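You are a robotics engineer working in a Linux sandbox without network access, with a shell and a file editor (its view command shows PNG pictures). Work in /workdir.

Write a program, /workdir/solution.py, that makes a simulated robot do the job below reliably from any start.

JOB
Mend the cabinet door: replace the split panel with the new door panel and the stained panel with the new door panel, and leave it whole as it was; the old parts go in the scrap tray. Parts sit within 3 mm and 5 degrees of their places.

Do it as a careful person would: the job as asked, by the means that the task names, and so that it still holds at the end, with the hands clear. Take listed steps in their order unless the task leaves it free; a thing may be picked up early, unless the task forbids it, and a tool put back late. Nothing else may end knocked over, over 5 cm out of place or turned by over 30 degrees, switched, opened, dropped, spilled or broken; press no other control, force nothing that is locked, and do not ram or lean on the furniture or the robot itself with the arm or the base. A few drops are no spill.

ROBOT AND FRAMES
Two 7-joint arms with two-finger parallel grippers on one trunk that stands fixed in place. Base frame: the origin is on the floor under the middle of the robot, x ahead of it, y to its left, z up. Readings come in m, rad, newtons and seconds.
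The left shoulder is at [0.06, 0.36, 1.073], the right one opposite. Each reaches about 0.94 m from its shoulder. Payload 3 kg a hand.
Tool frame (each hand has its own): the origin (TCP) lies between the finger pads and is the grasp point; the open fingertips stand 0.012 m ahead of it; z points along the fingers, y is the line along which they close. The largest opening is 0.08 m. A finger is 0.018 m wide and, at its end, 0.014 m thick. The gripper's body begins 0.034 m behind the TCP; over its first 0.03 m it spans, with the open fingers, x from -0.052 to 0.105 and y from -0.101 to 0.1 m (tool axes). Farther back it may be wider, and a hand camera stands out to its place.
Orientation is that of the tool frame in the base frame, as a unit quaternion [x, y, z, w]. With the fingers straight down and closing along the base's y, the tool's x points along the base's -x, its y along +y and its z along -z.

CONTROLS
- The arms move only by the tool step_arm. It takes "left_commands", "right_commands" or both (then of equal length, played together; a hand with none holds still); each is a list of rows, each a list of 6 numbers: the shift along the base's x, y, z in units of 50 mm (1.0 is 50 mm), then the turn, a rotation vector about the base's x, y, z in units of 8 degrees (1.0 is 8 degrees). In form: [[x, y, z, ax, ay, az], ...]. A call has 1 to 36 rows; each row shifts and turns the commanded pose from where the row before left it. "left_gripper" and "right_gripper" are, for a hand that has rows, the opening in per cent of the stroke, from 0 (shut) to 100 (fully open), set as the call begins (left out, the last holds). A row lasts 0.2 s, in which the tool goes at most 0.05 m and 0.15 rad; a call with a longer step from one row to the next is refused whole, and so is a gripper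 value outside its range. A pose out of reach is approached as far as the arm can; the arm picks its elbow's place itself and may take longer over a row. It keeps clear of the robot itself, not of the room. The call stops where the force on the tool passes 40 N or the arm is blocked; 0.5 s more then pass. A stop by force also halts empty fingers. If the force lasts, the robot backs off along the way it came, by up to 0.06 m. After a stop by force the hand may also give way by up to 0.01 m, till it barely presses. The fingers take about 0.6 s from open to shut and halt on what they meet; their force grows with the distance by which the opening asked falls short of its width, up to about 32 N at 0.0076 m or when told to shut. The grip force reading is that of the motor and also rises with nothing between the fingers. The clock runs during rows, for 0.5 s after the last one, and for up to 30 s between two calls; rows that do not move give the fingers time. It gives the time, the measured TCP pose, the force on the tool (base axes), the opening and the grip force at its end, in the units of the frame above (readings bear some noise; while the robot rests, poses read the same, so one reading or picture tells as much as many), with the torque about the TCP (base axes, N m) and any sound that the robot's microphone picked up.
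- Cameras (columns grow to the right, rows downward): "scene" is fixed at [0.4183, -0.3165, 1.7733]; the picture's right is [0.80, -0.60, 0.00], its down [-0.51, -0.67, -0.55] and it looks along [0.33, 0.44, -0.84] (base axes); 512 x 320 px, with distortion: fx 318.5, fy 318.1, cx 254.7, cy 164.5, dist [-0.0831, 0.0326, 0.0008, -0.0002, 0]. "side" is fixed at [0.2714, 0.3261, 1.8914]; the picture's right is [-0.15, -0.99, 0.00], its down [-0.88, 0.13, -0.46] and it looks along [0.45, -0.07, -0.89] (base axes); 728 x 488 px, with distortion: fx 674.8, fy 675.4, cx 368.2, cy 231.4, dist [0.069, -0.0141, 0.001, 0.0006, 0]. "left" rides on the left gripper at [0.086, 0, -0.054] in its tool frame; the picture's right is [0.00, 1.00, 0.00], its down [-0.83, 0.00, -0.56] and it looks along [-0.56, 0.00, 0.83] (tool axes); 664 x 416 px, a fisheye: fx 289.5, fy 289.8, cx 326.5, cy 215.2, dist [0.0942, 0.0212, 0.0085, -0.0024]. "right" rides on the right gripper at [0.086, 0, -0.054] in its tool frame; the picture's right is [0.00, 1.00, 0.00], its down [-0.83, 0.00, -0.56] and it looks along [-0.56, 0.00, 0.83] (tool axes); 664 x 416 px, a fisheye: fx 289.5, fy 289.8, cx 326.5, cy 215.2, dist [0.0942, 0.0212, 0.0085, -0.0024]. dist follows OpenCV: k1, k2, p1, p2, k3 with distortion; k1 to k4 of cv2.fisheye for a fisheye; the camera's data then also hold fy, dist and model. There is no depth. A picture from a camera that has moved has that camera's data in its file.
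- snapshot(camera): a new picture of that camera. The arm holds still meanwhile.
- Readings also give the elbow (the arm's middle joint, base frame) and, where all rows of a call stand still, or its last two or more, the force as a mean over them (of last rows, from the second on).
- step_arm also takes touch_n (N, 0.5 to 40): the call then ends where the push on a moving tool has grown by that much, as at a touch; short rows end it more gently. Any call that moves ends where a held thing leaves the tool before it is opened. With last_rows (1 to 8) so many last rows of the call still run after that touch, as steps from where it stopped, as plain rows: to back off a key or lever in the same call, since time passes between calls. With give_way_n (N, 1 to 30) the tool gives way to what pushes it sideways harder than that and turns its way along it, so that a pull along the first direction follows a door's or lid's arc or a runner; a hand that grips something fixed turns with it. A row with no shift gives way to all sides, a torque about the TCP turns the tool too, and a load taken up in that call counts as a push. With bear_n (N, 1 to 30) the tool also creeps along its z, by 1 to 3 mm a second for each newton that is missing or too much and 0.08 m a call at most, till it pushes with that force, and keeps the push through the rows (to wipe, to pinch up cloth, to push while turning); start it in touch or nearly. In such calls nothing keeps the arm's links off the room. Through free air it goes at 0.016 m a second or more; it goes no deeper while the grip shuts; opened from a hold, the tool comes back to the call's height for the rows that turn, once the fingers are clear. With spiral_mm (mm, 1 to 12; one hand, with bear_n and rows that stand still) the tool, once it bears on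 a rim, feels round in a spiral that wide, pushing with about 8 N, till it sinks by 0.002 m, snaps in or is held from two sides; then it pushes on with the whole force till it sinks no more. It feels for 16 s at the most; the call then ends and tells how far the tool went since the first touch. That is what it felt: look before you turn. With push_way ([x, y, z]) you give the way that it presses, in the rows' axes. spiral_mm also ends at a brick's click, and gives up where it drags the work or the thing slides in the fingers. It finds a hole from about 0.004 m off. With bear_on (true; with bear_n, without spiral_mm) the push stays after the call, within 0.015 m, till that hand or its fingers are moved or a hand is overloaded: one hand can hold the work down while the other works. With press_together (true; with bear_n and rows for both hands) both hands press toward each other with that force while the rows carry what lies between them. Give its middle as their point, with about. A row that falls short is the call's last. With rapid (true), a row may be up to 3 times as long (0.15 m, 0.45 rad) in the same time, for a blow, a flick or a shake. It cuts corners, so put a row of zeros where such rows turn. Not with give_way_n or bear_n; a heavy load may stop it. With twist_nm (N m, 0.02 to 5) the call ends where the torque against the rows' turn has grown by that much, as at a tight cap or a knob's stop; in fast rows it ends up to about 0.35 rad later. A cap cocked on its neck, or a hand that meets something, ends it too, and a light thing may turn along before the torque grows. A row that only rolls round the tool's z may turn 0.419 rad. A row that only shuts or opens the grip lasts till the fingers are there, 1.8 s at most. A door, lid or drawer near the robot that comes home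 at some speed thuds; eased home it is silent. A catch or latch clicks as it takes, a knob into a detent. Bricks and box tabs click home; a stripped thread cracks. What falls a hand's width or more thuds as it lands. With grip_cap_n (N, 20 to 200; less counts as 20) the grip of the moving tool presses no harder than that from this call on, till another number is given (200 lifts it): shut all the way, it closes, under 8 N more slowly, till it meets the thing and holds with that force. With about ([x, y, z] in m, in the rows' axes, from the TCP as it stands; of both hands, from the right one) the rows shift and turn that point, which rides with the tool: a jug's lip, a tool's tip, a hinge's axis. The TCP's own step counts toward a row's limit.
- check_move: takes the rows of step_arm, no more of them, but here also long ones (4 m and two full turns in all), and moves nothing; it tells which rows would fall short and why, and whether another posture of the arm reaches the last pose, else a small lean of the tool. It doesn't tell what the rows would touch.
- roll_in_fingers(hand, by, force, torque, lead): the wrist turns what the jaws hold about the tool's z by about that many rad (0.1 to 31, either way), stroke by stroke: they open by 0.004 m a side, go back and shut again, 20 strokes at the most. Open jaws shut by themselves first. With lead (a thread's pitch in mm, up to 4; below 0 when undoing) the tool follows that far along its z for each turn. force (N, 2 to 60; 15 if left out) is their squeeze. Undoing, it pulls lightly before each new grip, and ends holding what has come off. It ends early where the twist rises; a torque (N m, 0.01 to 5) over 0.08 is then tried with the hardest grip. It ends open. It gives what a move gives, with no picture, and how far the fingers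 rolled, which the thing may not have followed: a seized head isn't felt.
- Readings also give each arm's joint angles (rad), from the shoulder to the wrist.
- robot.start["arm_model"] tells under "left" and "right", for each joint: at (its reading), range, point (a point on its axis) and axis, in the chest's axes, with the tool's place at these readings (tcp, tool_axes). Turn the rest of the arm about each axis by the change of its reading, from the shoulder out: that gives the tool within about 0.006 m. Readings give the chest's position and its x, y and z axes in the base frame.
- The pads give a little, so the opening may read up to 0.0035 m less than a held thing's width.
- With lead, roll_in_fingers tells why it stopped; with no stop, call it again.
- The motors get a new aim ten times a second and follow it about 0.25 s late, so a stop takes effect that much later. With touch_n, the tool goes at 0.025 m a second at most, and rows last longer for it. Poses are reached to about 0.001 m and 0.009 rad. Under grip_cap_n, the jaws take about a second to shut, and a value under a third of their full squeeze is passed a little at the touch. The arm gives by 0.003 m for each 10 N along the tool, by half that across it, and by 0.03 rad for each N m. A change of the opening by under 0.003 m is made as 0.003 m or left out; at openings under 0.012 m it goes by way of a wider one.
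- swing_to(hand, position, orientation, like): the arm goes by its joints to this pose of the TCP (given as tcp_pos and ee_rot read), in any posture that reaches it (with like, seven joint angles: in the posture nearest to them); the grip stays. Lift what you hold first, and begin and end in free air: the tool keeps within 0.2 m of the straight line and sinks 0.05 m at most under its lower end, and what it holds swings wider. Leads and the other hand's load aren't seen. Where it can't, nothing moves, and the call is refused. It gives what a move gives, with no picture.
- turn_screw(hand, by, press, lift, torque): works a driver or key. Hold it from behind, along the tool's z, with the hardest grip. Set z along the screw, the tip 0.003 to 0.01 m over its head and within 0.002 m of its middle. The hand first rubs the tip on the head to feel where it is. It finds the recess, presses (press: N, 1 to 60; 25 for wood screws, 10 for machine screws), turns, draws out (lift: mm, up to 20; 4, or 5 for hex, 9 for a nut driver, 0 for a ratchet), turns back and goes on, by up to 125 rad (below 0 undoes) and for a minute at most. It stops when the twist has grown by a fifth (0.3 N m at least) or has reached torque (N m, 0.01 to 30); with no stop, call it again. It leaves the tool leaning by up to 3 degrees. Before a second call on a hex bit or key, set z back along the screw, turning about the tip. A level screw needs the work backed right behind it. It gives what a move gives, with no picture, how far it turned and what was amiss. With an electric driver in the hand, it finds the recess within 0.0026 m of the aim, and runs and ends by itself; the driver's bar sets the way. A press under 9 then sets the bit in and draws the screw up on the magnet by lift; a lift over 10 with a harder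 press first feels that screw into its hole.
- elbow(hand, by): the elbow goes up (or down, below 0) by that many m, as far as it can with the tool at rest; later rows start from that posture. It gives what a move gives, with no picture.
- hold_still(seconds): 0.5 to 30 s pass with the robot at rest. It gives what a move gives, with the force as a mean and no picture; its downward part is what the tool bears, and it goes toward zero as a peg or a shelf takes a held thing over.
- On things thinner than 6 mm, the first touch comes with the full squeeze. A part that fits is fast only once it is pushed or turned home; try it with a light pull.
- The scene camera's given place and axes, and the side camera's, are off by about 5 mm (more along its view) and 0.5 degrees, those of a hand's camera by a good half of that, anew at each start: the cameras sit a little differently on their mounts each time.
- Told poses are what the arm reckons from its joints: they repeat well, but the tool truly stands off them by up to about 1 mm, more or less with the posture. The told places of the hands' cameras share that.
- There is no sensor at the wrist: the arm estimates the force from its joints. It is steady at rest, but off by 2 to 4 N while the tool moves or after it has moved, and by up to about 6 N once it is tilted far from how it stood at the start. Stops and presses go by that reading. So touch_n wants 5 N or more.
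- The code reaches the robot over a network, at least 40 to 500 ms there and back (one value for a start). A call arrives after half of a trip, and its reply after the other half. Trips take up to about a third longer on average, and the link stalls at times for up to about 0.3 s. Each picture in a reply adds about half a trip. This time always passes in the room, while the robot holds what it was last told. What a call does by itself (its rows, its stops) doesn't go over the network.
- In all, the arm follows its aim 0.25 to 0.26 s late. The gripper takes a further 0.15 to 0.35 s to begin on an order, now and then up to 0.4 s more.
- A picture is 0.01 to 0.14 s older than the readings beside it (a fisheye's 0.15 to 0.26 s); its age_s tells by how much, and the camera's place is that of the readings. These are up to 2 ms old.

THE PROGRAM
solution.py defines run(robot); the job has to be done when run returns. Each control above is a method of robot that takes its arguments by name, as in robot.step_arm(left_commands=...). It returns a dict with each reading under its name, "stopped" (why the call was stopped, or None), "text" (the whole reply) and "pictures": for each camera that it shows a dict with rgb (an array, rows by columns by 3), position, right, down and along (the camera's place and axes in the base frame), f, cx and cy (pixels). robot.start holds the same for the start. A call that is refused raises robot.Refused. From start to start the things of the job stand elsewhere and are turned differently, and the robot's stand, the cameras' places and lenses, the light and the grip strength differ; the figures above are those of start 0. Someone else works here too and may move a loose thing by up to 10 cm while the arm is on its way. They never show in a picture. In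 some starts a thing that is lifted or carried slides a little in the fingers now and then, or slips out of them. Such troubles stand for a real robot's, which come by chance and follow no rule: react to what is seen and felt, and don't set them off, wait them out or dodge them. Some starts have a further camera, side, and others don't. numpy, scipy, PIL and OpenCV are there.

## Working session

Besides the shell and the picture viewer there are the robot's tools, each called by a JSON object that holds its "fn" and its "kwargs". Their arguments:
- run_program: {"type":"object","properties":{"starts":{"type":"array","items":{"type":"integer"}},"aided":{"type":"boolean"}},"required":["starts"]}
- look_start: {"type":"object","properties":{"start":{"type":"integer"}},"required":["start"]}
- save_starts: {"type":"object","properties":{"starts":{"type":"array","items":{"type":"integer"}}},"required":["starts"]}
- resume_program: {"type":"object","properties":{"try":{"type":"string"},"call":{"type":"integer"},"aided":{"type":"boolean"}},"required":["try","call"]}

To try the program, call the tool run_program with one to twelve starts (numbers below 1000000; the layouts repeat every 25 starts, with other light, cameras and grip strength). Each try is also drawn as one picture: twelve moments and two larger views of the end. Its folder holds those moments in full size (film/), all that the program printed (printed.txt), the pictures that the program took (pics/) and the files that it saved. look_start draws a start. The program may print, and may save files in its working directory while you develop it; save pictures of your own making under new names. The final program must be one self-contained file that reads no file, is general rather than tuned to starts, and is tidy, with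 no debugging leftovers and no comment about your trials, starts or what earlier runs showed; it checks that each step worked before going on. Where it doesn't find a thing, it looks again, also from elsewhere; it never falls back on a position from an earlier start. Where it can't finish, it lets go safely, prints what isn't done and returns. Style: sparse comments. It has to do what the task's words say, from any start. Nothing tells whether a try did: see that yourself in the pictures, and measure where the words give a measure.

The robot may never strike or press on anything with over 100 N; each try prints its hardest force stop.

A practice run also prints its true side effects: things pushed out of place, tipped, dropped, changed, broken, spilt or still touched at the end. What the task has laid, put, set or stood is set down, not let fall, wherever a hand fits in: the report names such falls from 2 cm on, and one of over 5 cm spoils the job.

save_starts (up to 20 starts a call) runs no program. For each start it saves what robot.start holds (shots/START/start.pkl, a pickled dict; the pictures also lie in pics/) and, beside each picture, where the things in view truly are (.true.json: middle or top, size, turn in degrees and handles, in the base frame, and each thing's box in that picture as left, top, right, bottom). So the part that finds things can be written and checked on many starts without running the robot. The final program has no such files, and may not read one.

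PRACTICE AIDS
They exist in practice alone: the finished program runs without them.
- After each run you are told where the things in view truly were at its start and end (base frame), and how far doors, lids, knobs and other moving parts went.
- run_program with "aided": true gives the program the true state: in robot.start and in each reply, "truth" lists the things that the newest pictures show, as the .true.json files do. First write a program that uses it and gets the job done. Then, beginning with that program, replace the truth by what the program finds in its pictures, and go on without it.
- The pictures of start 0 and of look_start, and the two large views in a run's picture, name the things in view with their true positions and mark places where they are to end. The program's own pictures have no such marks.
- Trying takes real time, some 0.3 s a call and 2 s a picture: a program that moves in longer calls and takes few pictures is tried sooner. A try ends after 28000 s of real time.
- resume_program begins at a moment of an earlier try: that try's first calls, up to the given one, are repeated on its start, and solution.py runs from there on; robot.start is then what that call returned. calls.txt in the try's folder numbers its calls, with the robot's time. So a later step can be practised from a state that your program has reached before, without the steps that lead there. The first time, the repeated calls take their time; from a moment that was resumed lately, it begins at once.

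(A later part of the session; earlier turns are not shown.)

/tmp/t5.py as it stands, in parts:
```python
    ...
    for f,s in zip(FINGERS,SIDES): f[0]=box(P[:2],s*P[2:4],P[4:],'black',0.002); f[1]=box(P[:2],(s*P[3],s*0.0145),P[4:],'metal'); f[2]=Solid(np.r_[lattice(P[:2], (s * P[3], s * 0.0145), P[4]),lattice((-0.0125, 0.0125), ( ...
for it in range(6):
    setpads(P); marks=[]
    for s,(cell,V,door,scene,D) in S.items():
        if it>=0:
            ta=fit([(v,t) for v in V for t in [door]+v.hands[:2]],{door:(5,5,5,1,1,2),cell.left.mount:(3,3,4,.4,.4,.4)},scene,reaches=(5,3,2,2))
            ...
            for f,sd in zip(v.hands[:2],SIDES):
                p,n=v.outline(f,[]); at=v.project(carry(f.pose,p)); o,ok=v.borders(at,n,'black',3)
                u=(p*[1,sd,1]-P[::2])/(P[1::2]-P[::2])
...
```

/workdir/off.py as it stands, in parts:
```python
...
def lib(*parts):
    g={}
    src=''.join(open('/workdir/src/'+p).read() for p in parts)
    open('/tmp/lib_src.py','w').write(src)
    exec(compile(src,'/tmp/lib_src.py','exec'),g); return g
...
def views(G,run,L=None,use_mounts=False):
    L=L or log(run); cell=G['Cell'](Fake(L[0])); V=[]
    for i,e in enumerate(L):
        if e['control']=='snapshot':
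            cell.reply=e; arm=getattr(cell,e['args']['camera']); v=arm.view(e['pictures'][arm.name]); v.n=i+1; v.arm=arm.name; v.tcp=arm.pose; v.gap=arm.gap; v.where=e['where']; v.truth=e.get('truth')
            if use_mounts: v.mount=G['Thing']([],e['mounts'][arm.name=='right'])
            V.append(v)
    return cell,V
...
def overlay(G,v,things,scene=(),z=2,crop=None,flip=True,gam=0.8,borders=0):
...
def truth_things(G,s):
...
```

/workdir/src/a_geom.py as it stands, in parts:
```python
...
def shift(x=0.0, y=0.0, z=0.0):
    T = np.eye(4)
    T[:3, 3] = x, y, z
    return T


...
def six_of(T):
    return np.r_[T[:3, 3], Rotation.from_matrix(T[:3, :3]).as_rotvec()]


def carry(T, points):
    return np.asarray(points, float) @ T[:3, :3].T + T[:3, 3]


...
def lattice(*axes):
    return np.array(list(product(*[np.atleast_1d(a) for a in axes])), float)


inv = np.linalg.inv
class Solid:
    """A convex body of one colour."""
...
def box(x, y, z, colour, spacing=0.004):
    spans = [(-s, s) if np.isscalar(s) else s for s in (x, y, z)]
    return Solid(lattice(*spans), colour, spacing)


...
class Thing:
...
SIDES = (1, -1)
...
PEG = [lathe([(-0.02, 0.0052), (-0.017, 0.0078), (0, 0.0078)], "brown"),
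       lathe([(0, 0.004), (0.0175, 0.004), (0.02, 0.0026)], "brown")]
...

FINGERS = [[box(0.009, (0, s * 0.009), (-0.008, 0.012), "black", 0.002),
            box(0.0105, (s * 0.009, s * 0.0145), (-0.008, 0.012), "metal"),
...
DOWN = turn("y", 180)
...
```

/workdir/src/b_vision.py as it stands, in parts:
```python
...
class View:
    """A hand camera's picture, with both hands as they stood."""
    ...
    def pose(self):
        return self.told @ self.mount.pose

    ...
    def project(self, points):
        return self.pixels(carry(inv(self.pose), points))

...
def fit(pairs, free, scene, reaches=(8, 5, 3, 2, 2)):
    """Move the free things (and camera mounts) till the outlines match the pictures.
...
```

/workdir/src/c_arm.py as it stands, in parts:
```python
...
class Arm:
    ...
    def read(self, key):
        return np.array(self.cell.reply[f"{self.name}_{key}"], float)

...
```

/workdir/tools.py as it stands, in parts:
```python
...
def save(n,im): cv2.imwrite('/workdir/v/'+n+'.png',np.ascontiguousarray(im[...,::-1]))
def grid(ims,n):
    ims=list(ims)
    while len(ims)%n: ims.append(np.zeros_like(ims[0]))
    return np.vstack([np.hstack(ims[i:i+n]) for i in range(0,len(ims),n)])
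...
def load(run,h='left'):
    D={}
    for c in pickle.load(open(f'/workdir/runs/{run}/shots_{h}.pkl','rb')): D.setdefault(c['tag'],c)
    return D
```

View /workdir/v/b.png

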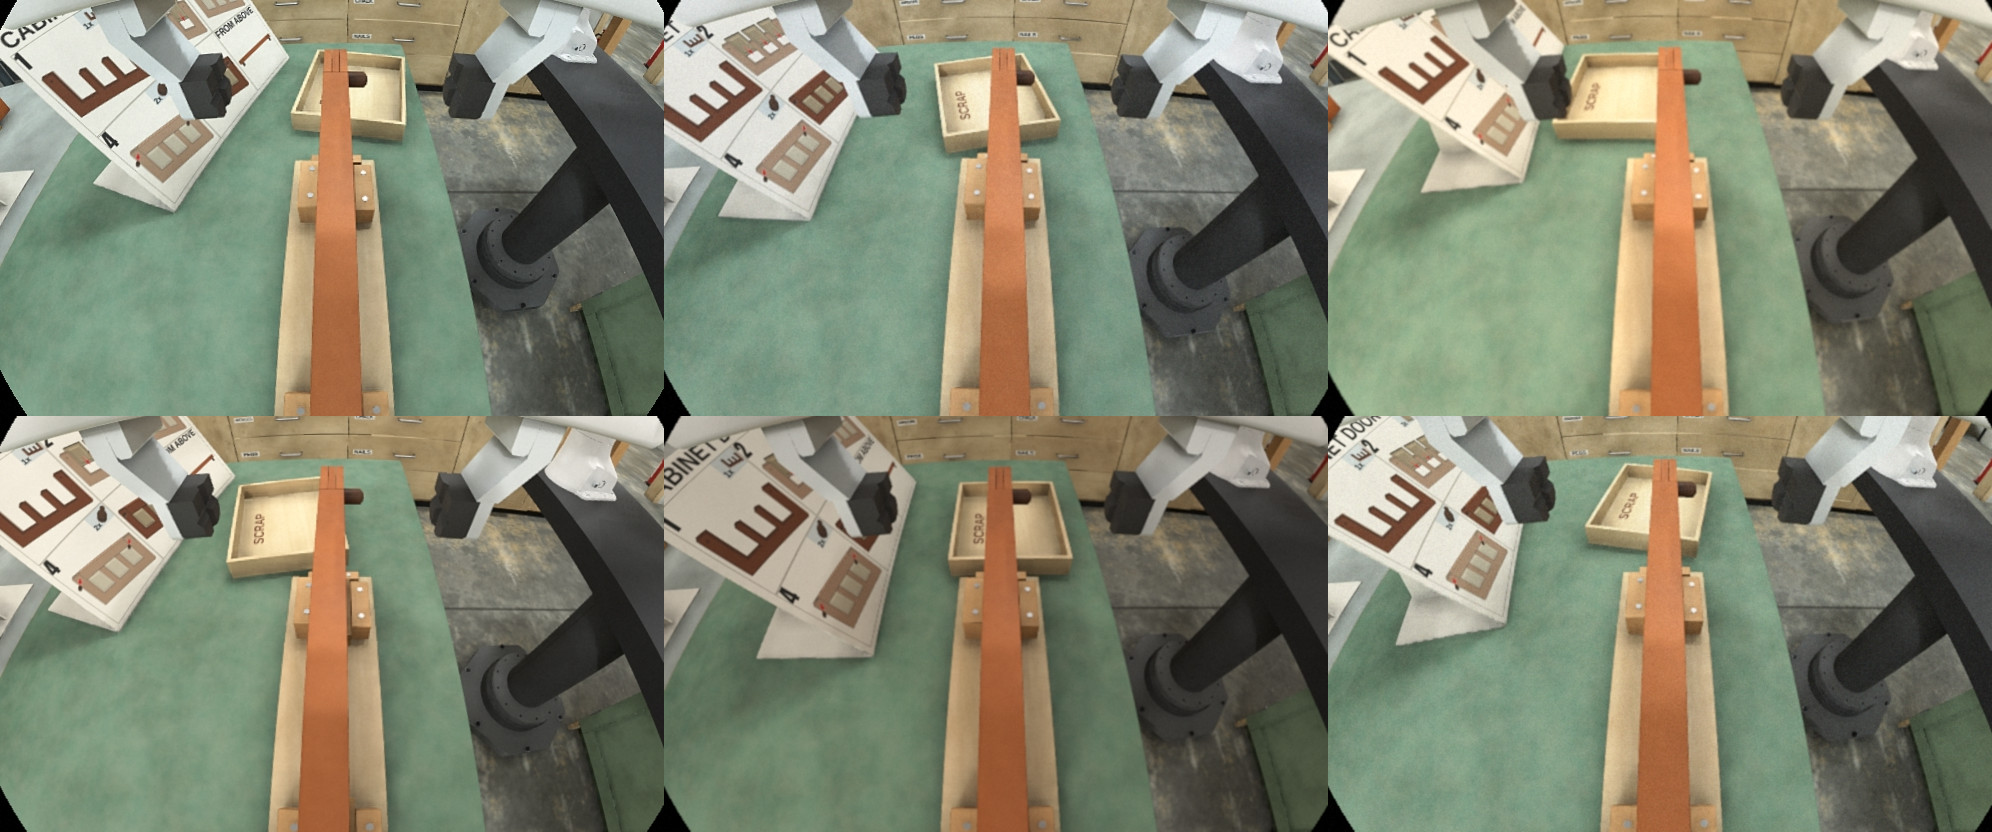

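```bash
cd /workdir && sed -e 's/if it>=0:/if it>=99:/' -e 's/range(6)/range(3)/' -e "s/'black',3)/'black',4)/" /tmp/t5.py > /tmp/t5b.py && python3 /tmp/t5b.py; cat > /tmp/t11.py <<'E'
import sys; sys.path.insert(0,'/workdir')
from off import *
np.set_printoptions(precision=2,suppress=True,linewidth=200)
G=lib('a_geom.py','b_vision.py','c_arm.py'); globals().update({k:v for k,v in G.items() if not k.startswith('__')})
def mm(T): s=six_of(T); return np.r_[s[:3]*1000,np.degrees(s[3:])]
ims=[]
for s in (4,19,8,22,9,13,17,0):
    cell,V=views(G,'010_start%d'%s); W=truth_things(G,s)
    cell.left.mount.pose,cell.right.mount.pose,D=pickle.load(open('/tmp/m%d.pkl'%s,'rb'))
    dD=D@inv(W['frame'].pose); T0={}
    for k,t in W.items(): t.pose=dD@t.pose; T0[k]=t.pose
    sc=list(W.values()); LV=V[1:7]
    out=[]
    for k,free,vs in (('n0',(3,3,2,1,2,3),[V[1],V[5]]),('n1',(3,3,2,1,2,3),[V[1],V[5]]),('stand',(3,3,1,0,0,3),[V[1],V[5]]),('tray',(3,3,1,0,0,3),[V[1],V[6]]),('g0',(2,2,2,0,0,0),LV),('g1',(2,2,2,0,0,0),LV)):
        ta=fit([(v,W[k]) for v in vs],{W[k]:free},sc,reaches=(5,3,2,2))
        print(s,k,mm(inv(T0[k])@W[k].pose),ta.tolist())
    if s in (4,22,13):
        for k,v,r,z in (('stand',V[5],110,2),('g0',V[4],40,5.5),('g1',V[2],40,5.5),('g0',V[5],40,5.5)):
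            c=v.project(carry(W[k].pose,[[-0.01,0,0.] if k[0]=='g' else [0,0,0.05]]))[0].round()
            im=overlay(G,v,[W[k]] if k[0]=='g' else [W['stand'],W['n0'],W['n1']],sc,z=z,crop=(c[0]-r,c[1]-r,c[0]+r,c[1]+r),borders=2)[:440,:440]
            ims.append(np.pad(im,((0,440-im.shape[0]),(0,440-im.shape[1]),(0,0))))
save('a',grid(ims,4))
E
python3 /tmp/t11.py
```

```text
[-9.69  8.09  0.12  9.36 -4.53 10.41] 1.258225405356086 3765
[-9.8   8.01  0.13  9.4  -4.48 10.49] 1.2069275435056284 3751
[-9.8   7.99  0.13  9.42 -4.47 10.5 ] 1.2077788353797345 3752
4 n0 [-0.22 -0.12 -1.33 -0.08 -0.55  0.22] [[56, 76], [85, 93]]
4 n1 [-0.16 -0.08 -0.23 -0.38 -0.84 -0.  ] [[59, 77], [76, 86]]
4 stand [-0.28 -0.24  0.15  0.    0.    0.29] [[119, 162], [131, 161]]
4 tray [-0.78  1.14  0.8   0.   -0.   -0.02] [[234, 239], [219, 220]]
4 g0 [ 1.55  0.18  0.1   0.   -0.    0.  ] [[26, 39], [11, 12], [29, 47], [29, 38], [28, 36], [0, 0]]
4 g1 [ 1.11 -0.02 -0.29  0.   -0.    0.  ] [[37, 42], [36, 38], [26, 56], [17, 23], [0, 0], [24, 32]]
19 n0 [ 0.83  0.59 -1.34 -0.4  -0.26 -0.52] [[91, 103], [89, 96]]
19 n1 [ 0.69  0.11 -1.02 -0.26 -0.16 -0.36] [[77, 95], [78, 88]]
19 stand [ 0.96  0.37 -0.2  -0.    0.   -0.07] [[127, 157], [133, 152]]
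19 tray [ 0.89 -0.45  0.88 -0.    0.    0.14] [[348, 353], [253, 262]]
19 g0 [ 1.81  0.17 -0.12  0.   -0.    0.  ] [[30, 36], [13, 16], [25, 41], [35, 36], [32, 36], [0, 0]]
19 g1 [ 1.64 -0.19  0.18  0.   -0.    0.  ] [[27, 36], [35, 37], [28, 44], [14, 16], [0, 0], [23, 32]]
8 n0 [-0.3  -0.52 -0.85 -0.13  0.05 -0.4 ] [[77, 93], [47, 60]]
8 n1 [-0.24 -0.82 -0.49 -0.18 -0.27 -0.32] [[56, 57], [67, 79]]
8 stand [ 0.04 -0.26 -0.06  0.   -0.    0.15] [[68, 88], [117, 131]]
8 tray [-0.58 -0.17  0.89  0.   -0.   -0.37] [[282, 290], [241, 244]]
8 g0 [ 1.67  0.17 -0.    0.   -0.   -0.  ] [[23, 36], [5, 6], [34, 44], [33, 36], [32, 36], [0, 0]]
8 g1 [ 1.38 -0.01  0.16  0.   -0.   -0.  ] [[30, 39], [36, 38], [42, 50], [21, 24], [0, 0], [26, 31]]
22 n0 [-0.14  0.43 -0.53 -0.14 -0.43 -0.24] [[33, 38], [54, 60]]
22 n1 [-0.66 -0.15 -1.15  0.06 -0.32 -0.48] [[15, 19], [60, 69]]
22 stand [-0.93 -0.2  -0.33 -0.    0.   -0.39] [[50, 54], [114, 129]]
22 tray [ 0.49  0.51  0.16 -0.   -0.    0.28] [[219, 247], [165, 168]]
22 g0 [ 1.82  0.28 -0.44 -0.    0.   -0.  ] [[15, 36], [5, 5], [23, 41], [31, 36], [25, 36], [0, 0]]
22 g1 [ 0.88  0.12 -0.39 -0.    0.   -0.  ] [[17, 42], [36, 38], [27, 55], [10, 26], [0, 0], [20, 32]]
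9 n0 [ 0.32  0.96 -2.    0.06 -0.38 -0.7 ] [[57, 59], [92, 105]]
9 n1 [ 0.75  0.16 -1.88 -0.31 -0.37 -0.72] [[67, 73], [77, 88]]
9 stand [ 0.18  0.45 -0.83  0.    0.   -0.48] [[119, 129], [137, 148]]
9 tray [ 0.05  1.97  0.32  0.   -0.    0.45] [[205, 214], [194, 194]]
9 g0 [ 1.35  0.02  0.15  0.   -0.    0.  ] [[29, 39], [16, 27], [23, 46], [29, 38], [31, 36], [0, 0]]
9 g1 [ 0.97  0.09 -0.33  0.   -0.    0.  ] [[22, 42], [36, 38], [29, 56], [7, 7], [0, 0], [31, 33]]
13 n0 [-0.38  0.26 -0.83 -0.09 -0.   -0.27] [[73, 77], [79, 87]]
13 n1 [-0.08  0.22 -0.58 -0.1  -0.57 -0.3 ] [[77, 82], [76, 85]]
13 stand [ 0.06  0.13 -0.05 -0.    0.   -0.04] [[96, 118], [143, 156]]
13 tray [ 0.04  0.1   0.25 -0.    0.   -0.36] [[344, 353], [261, 263]]
13 g0 [ 1.63  0.25 -0.11  0.    0.    0.  ] [[26, 39], [11, 13], [24, 47], [34, 37], [26, 36], [0, 0]]
13 g1 [ 1.08 -0.02 -0.09  0.    0.    0.  ] [[24, 42], [35, 38], [26, 56], [17, 21], [0, 0], [20, 32]]
17 n0 [-0.77  0.16 -1.71 -0.35 -0.53 -0.21] [[46, 76], [91, 95]]
17 n1 [-2.23 -0.6  -0.58 -0.52  0.57 -1.03] [[56, 82], [76, 84]]
17 stand [-0.96  0.09  0.08 -0.    0.   -0.  ] [[102, 162], [128, 142]]
17 tray [-0.3   0.85  2.73  0.   -0.   -0.19] [[255, 262], [227, 233]]
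17 g0 [ 1.81  0.26 -0.58 -0.    0.    0.  ] [[9, 36], [12, 15], [23, 41], [34, 36], [30, 36], [0, 0]]
17 g1 [ 1.4  -0.04  0.29 -0.    0.    0.  ] [[18, 39], [36, 38], [28, 50], [16, 19], [0, 0], [20, 32]]
0 n0 [-0.28 -0.21 -1.08 -0.43 -0.11 -0.35] [[97, 109], [83, 88]]
0 n1 [-0.21 -0.41 -0.9  -0.21 -0.19 -0.33] [[77, 93], [78, 85]]
0 stand [-0.1   0.21 -0.46  0.    0.   -0.02] [[117, 153], [128, 147]]
0 tray [-0.1  -0.46  0.95  0.    0.    0.42] [[283, 304], [300, 303]]
0 g0 [ 1.63  0.12 -0.03 -0.    0.   -0.  ] [[23, 38], [4, 7], [25, 47], [36, 38], [31, 36], [0, 0]]
0 g1 [ 1.22 -0.06  0.06 -0.    0.   -0.  ] [[30, 42], [36, 38], [40, 56], [2, 8], [0, 0], [21, 29]]
```

View /workdir/v/a.png

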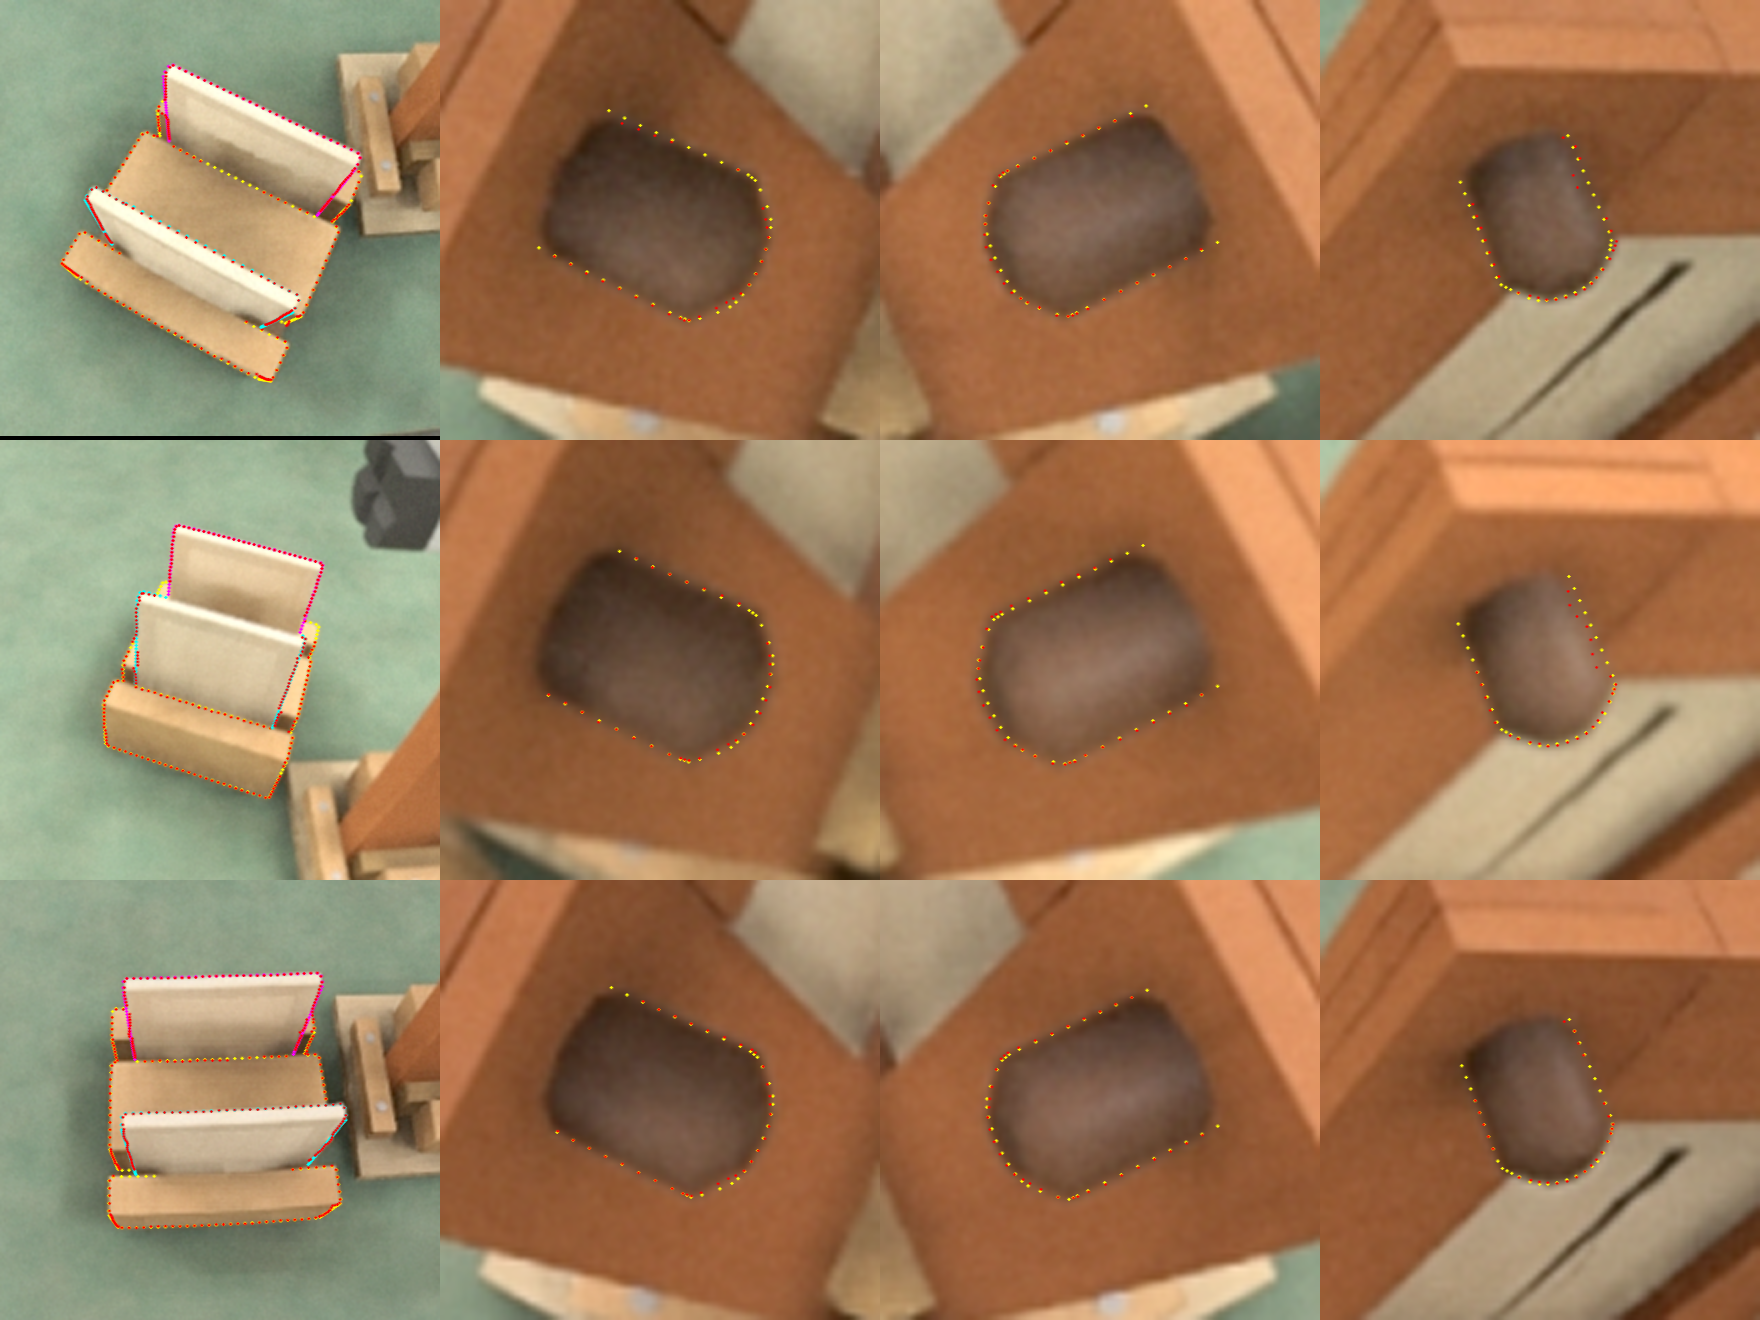

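```bash
cd /workdir && python3 - <<'E'
p='src/a_geom.py'; s=open(p).read()
a=s.index('FINGERS = '); b=s.index('PALM = ')
s=s[:a]+'''PAD_X, PAD_Z = (-0.0095, 0.0085), (-0.0045, 0.0104)
FINGERS = [[box(PAD_X, (0, s * 0.0092), PAD_Z, "black", 0.002),
            box(PAD_X, (s * 0.0092, s * 0.0145), PAD_Z, "metal"),
            Solid(np.r_[lattice(PAD_X, (s * 0.0092, s * 0.0145), PAD_Z[0]),
                        lattice((-0.0125, 0.0125), (s * 0.018, s * 0.03), -0.034)], "metal")] for s in SIDES]
'''+s[b:]
open(p,'w').write(s)
import tools,pickle
for r in ('003_start0','004_start0'):
  for h in ('left','right'):
    try: print(r,h,[(c['tag'],[round(x,3) for x in c['tcp']]) for c in pickle.load(open(f'runs/{r}/shots_{h}.pkl','rb'))])
    except Exception as e: print(e)
E
```

```text
003_start0 left [('a', [np.float64(0.6), np.float64(0.449), np.float64(1.0)]), ('b', [np.float64(0.641), np.float64(0.449), np.float64(0.929)]), ('c', [np.float64(0.688), np.float64(0.449), np.float64(0.961)]), ('d', [np.float64(0.689), np.float64(0.449), np.float64(0.914)]), ('e', [np.float64(0.689), np.float64(0.45), np.float64(0.913)]), ('f', [np.float64(0.658), np.float64(0.449), np.float64(0.913)]), ('g', [np.float64(0.639), np.float64(0.449), np.float64(0.914)]), ('g', [np.float64(0.639), np.float64(0.449), np.float64(0.914)]), ('h', [np.float64(0.61), np.float64(0.52), np.float64(0.801)]), ('i', [np.float64(0.609), np.float64(0.52), np.float64(0.753)]), ('j', [np.float64(0.609), np.float64(0.52), np.float64(0.753)]), ('k', [np.float64(0.609), np.float64(0.52), np.float64(0.792)]), ('c2', [np.float64(0.688), np.float64(0.132), np.float64(0.96)]), ('d2', [np.float64(0.689), np.float64(0.13), np.float64(0.914)]), ('e2', [np.float64(0.689), np.float64(0.131), np.float64(0.914)]), ('f2', [np.float64(0.659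), np.float64(0.13), np.float64(0.914)]), ('i2', [np.float64(0.61), np.float64(0.06), np.float64(0.753)]), ('j2', [np.float64(0.61), np.float64(0.06), np.float64(0.753)]), ('l', [np.float64(0.709), np.float64(0.289), np.float64(0.979)]), ('m', [np.float64(0.71), np.float64(0.291), np.float64(0.913)]), ('n', [np.float64(0.71), np.float64(0.291), np.float64(0.912)]), ('o', [np.float64(0.711), np.float64(0.291), np.float64(0.967)]), ('o', [np.float64(0.711), np.float64(0.291), np.float64(0.967)]), ('p', [np.float64(0.585), np.float64(0.29), np.float64(0.997)]), ('q', [np.float64(0.585), np.float64(0.29), np.float64(0.79)]), ('q', [np.float64(0.585), np.float64(0.29), np.float64(0.79)]), ('r', [np.float64(0.586), np.float64(0.29), np.float64(0.762)]), ('s', [np.float64(0.586), np.float64(0.29), np.float64(0.762)]), ('t', [np.float64(0.71), np.float64(0.34), np.float64(0.961)]), ('u', [np.float64(0.71), np.float64(0.17), np.float64(0.96)]), ('v', [np.float64(0.759), np.float64(0.43), np.float64(0.961)]), ('w', [np.float64(0.759), np.float64(0.341), np.float64(0.96)]), ('x', [np.float64(0.701), np.float64(0.34), np.float64(0.959)])]
[Errno 2] No such file or directory: 'runs/003_start0/shots_right.pkl'
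004_start0 left [('a', [np.float64(0.709), np.float64(0.372), np.float64(0.961)]), ('b', [np.float64(0.71), np.float64(0.373), np.float64(0.872)]), ('c', [np.float64(0.71), np.float64(0.373), np.float64(0.872)]), ('d', [np.float64(0.71), np.float64(0.373), np.float64(0.931)]), ('e', [np.float64(0.71), np.float64(0.373), np.float64(0.987)]), ('f', [np.float64(0.71), np.float64(0.373), np.float64(1.037)])]
004_start0 right [('side', [np.float64(0.499), np.float64(0.019), np.float64(1.201)]), ('front', [np.float64(0.499), np.float64(0.019), np.float64(1.201)]), ('front100', [np.float64(0.499), np.float64(0.019), np.float64(1.201)]), ('obl', [np.float64(0.499), np.float64(0.019), np.float64(1.201)]), ('panel', [np.float64(0.519), np.float64(0.15), np.float64(1.0)])]
```

```bash
cd /workdir && cat > /tmp/t12.py <<'E'
import sys; sys.path.insert(0,'/workdir')
from off import *
np.set_printoptions(precision=2,suppress=True,linewidth=200)
G=lib('a_geom.py','b_vision.py','c_arm.py'); globals().update({k:v for k,v in G.items() if not k.startswith('__')})
def mm(T): s=six_of(T); return np.r_[s[:3]*1000,np.degrees(s[3:])]
C=tools.load('003_start0'); mount=Thing([],pickle.load(open('/tmp/m0.pkl','rb'))[0])
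ims=[]
v=View(C['c'],mount,0.036,[]); print(fit([(v,f) for f in v.hands[:2]],{mount:(1,1,1,.1,.1,.1)},[]),mm(mount.pose))
for tag,gap,P in (('f',.014,None),('h',.014,None),('f2',.014,None),('k',.036,shift(.62,.52,.7474)),('j',.036,shift(.62,.52,.7474)),('q',.021,shift(.62,.52,.7474))):
    v=View(C[tag],mount,gap,[])
    peg=Thing(PEG,P if P is not None else v.tool@DOWN@shift(.0105,0,-.002)); P0=peg.pose
    ta=fit([(v,peg)],{peg:(3,3,3 if P is None else .1,0,3 if P is None else 0,5)},[]); print(tag,ta,mm(inv(P0)@peg.pose))
    c=v.project(peg.pose[:3,3]).round(); r=66
    ims.append(overlay(G,v,[peg]+v.hands[:2],[peg],z=4.5,crop=(c[0]-r,c[1]-r,c[0]+r,c[1]+r),borders=2))
ims=[np.pad(i,((0,600-i.shape[0]),(0,600-i.shape[1]),(0,0))) for i in ims]
save('a',grid(ims,3))
E
python3 /tmp/t12.py
```

```text
[[29 44]
 [30 44]] [-0.7  -3.13  7.49 -0.01 -0.1  -0.26]
f [[23 34]] [ 1.41 -0.15 -0.75 -0.    0.77 -0.07]
h [[16 32]] [ 1.77  0.16 -0.07 -0.    2.76 -1.06]
f2 [[19 33]] [ 1.34 -0.17 -0.67 -0.    1.18 -0.26]
k [[31 73]] [-0.07 -2.6  -0.    0.    0.   -3.63]
j [[18 64]] [-1.15 -1.61 -0.    0.    0.   -6.07]
q [[0 0]] [0. 0. 0. 0. 0. 0.]Traceback (most recent call last):
  File "/tmp/t12.py", line 15, in <module>
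    ims=[np.pad(i,((0,600-i.shape[0]),(0,600-i.shape[1]),(0,0))) for i in ims]
         ~~~~~~^^^^^^^^^^^^^^^^^^^^^^^^^^^^^^^^^^^^^^^^^^^^^^^^^
    pad_width = _as_pairs(pad_width, array.ndim, as_index=True)
    raise ValueError("index can't contain negative values")
ValueError: index can't contain negative values
```

View /workdir/v/a.png

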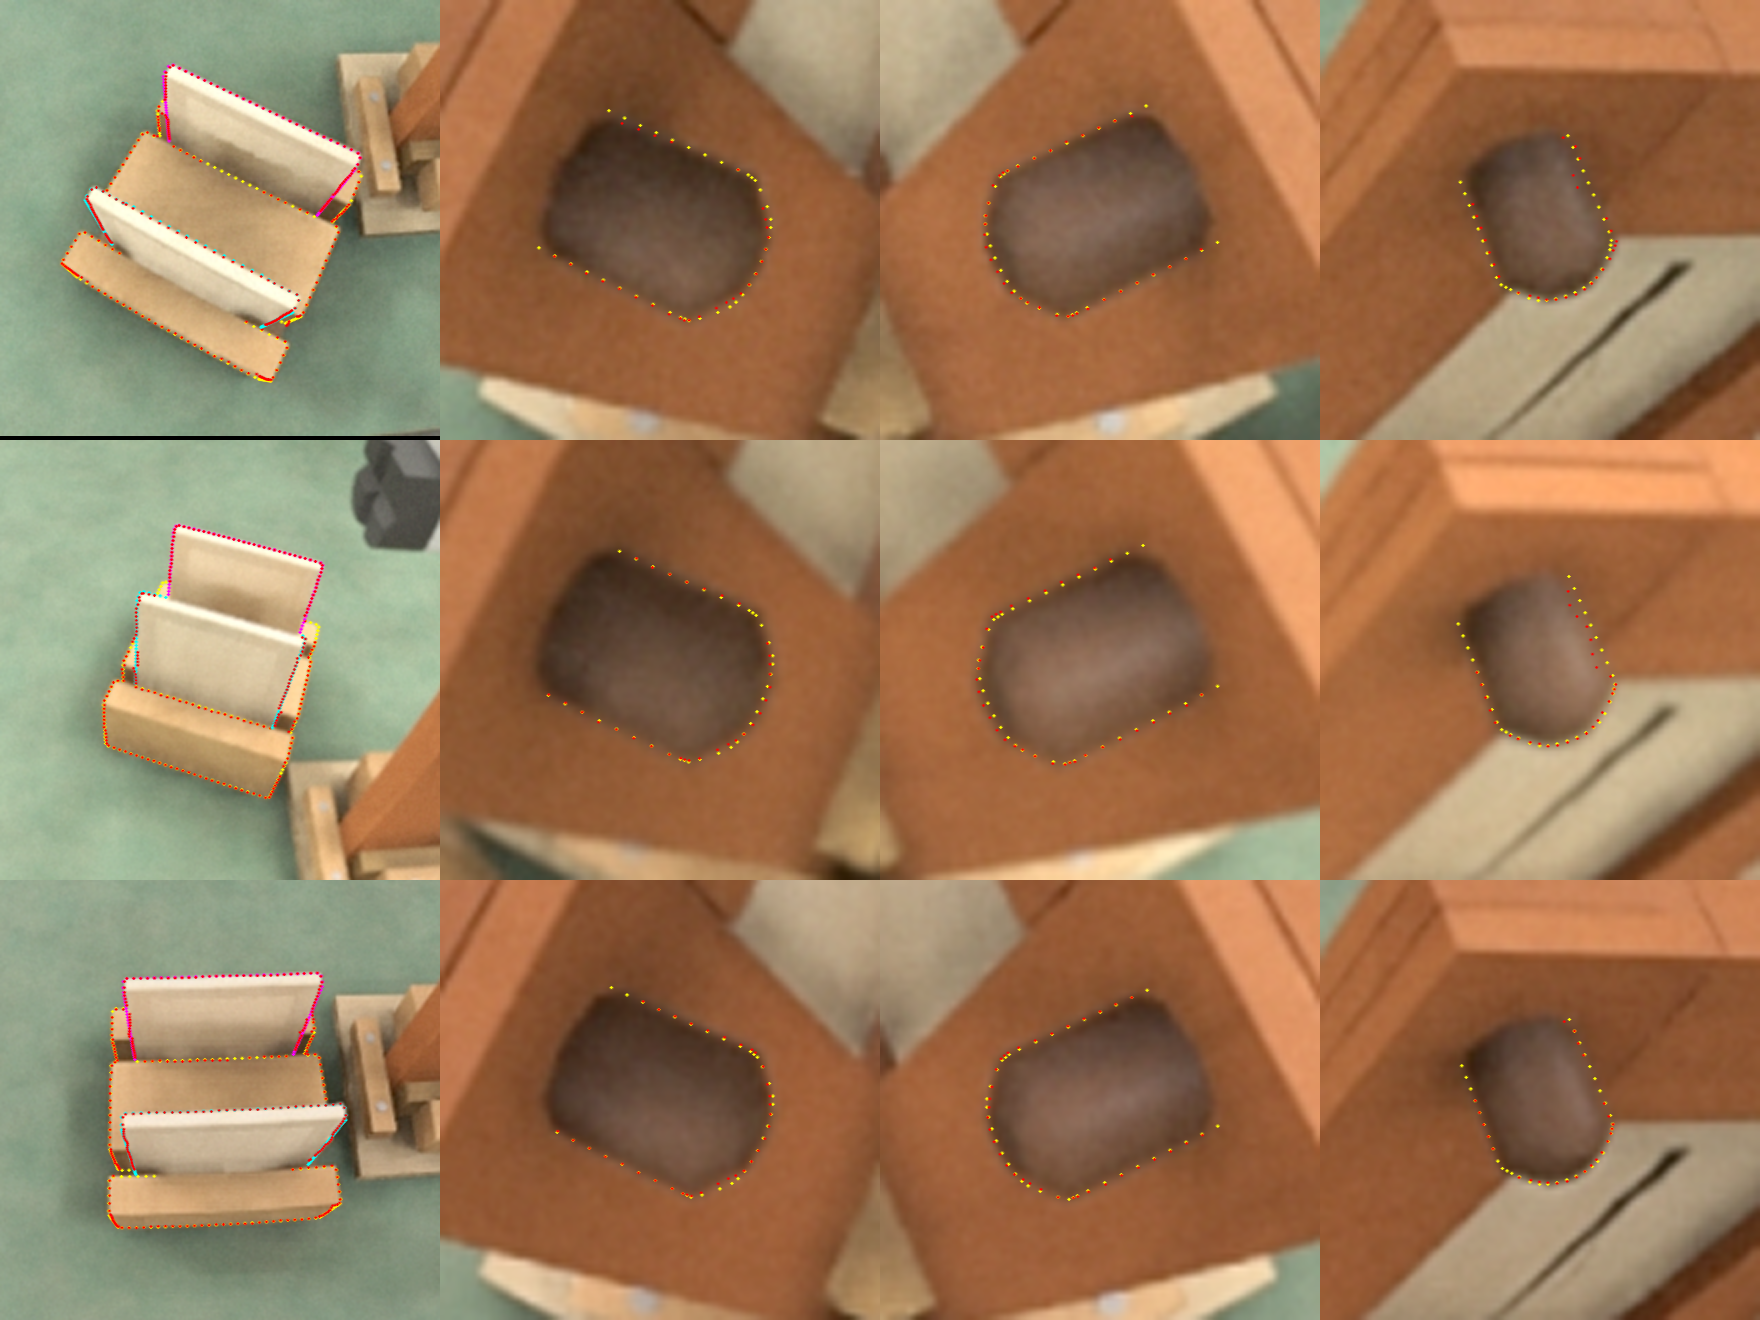

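```bash
cd /workdir && cat >> off.py <<'E'
def zoom(G,v,P,things,scene=(),r=66,size=450,borders=0):
    c=np.clip(v.project(np.asarray(P,float)).round(),r,[664-r,416-r])
    im=overlay(G,v,things,scene,z=size/(2*r),crop=(c[0]-r,c[1]-r,c[0]+r,c[1]+r),borders=borders)[:size,:size]
    return np.pad(im,((0,size-im.shape[0]),(0,size-im.shape[1]),(0,0)))
E
sed -i -e '/c=v.project(peg.pose/d' -e 's/    ims.append(overlay.*/    ims.append(zoom(G,v,peg.pose[:3,3],[peg],[peg],r=60,size=540))/' -e '/^ims=\[np.pad/d' -e "s/,('q',.021,shift(.62,.52,.7474))/,('j2',.036,shift(.62,.06,.7474))/" /tmp/t12.py && python3 /tmp/t12.py
```

```text
[[29 44]
 [30 44]] [-0.7  -3.13  7.49 -0.01 -0.1  -0.26]
f [[23 34]] [ 1.41 -0.15 -0.75 -0.    0.77 -0.07]
h [[16 32]] [ 1.77  0.16 -0.07 -0.    2.76 -1.06]
f2 [[19 33]] [ 1.34 -0.17 -0.67 -0.    1.18 -0.26]
k [[31 73]] [-0.07 -2.6  -0.    0.    0.   -3.63]
j [[18 64]] [-1.15 -1.61 -0.    0.    0.   -6.07]
j2 [[30 65]] [0.45 2.45 0.   0.   0.   0.53]
```

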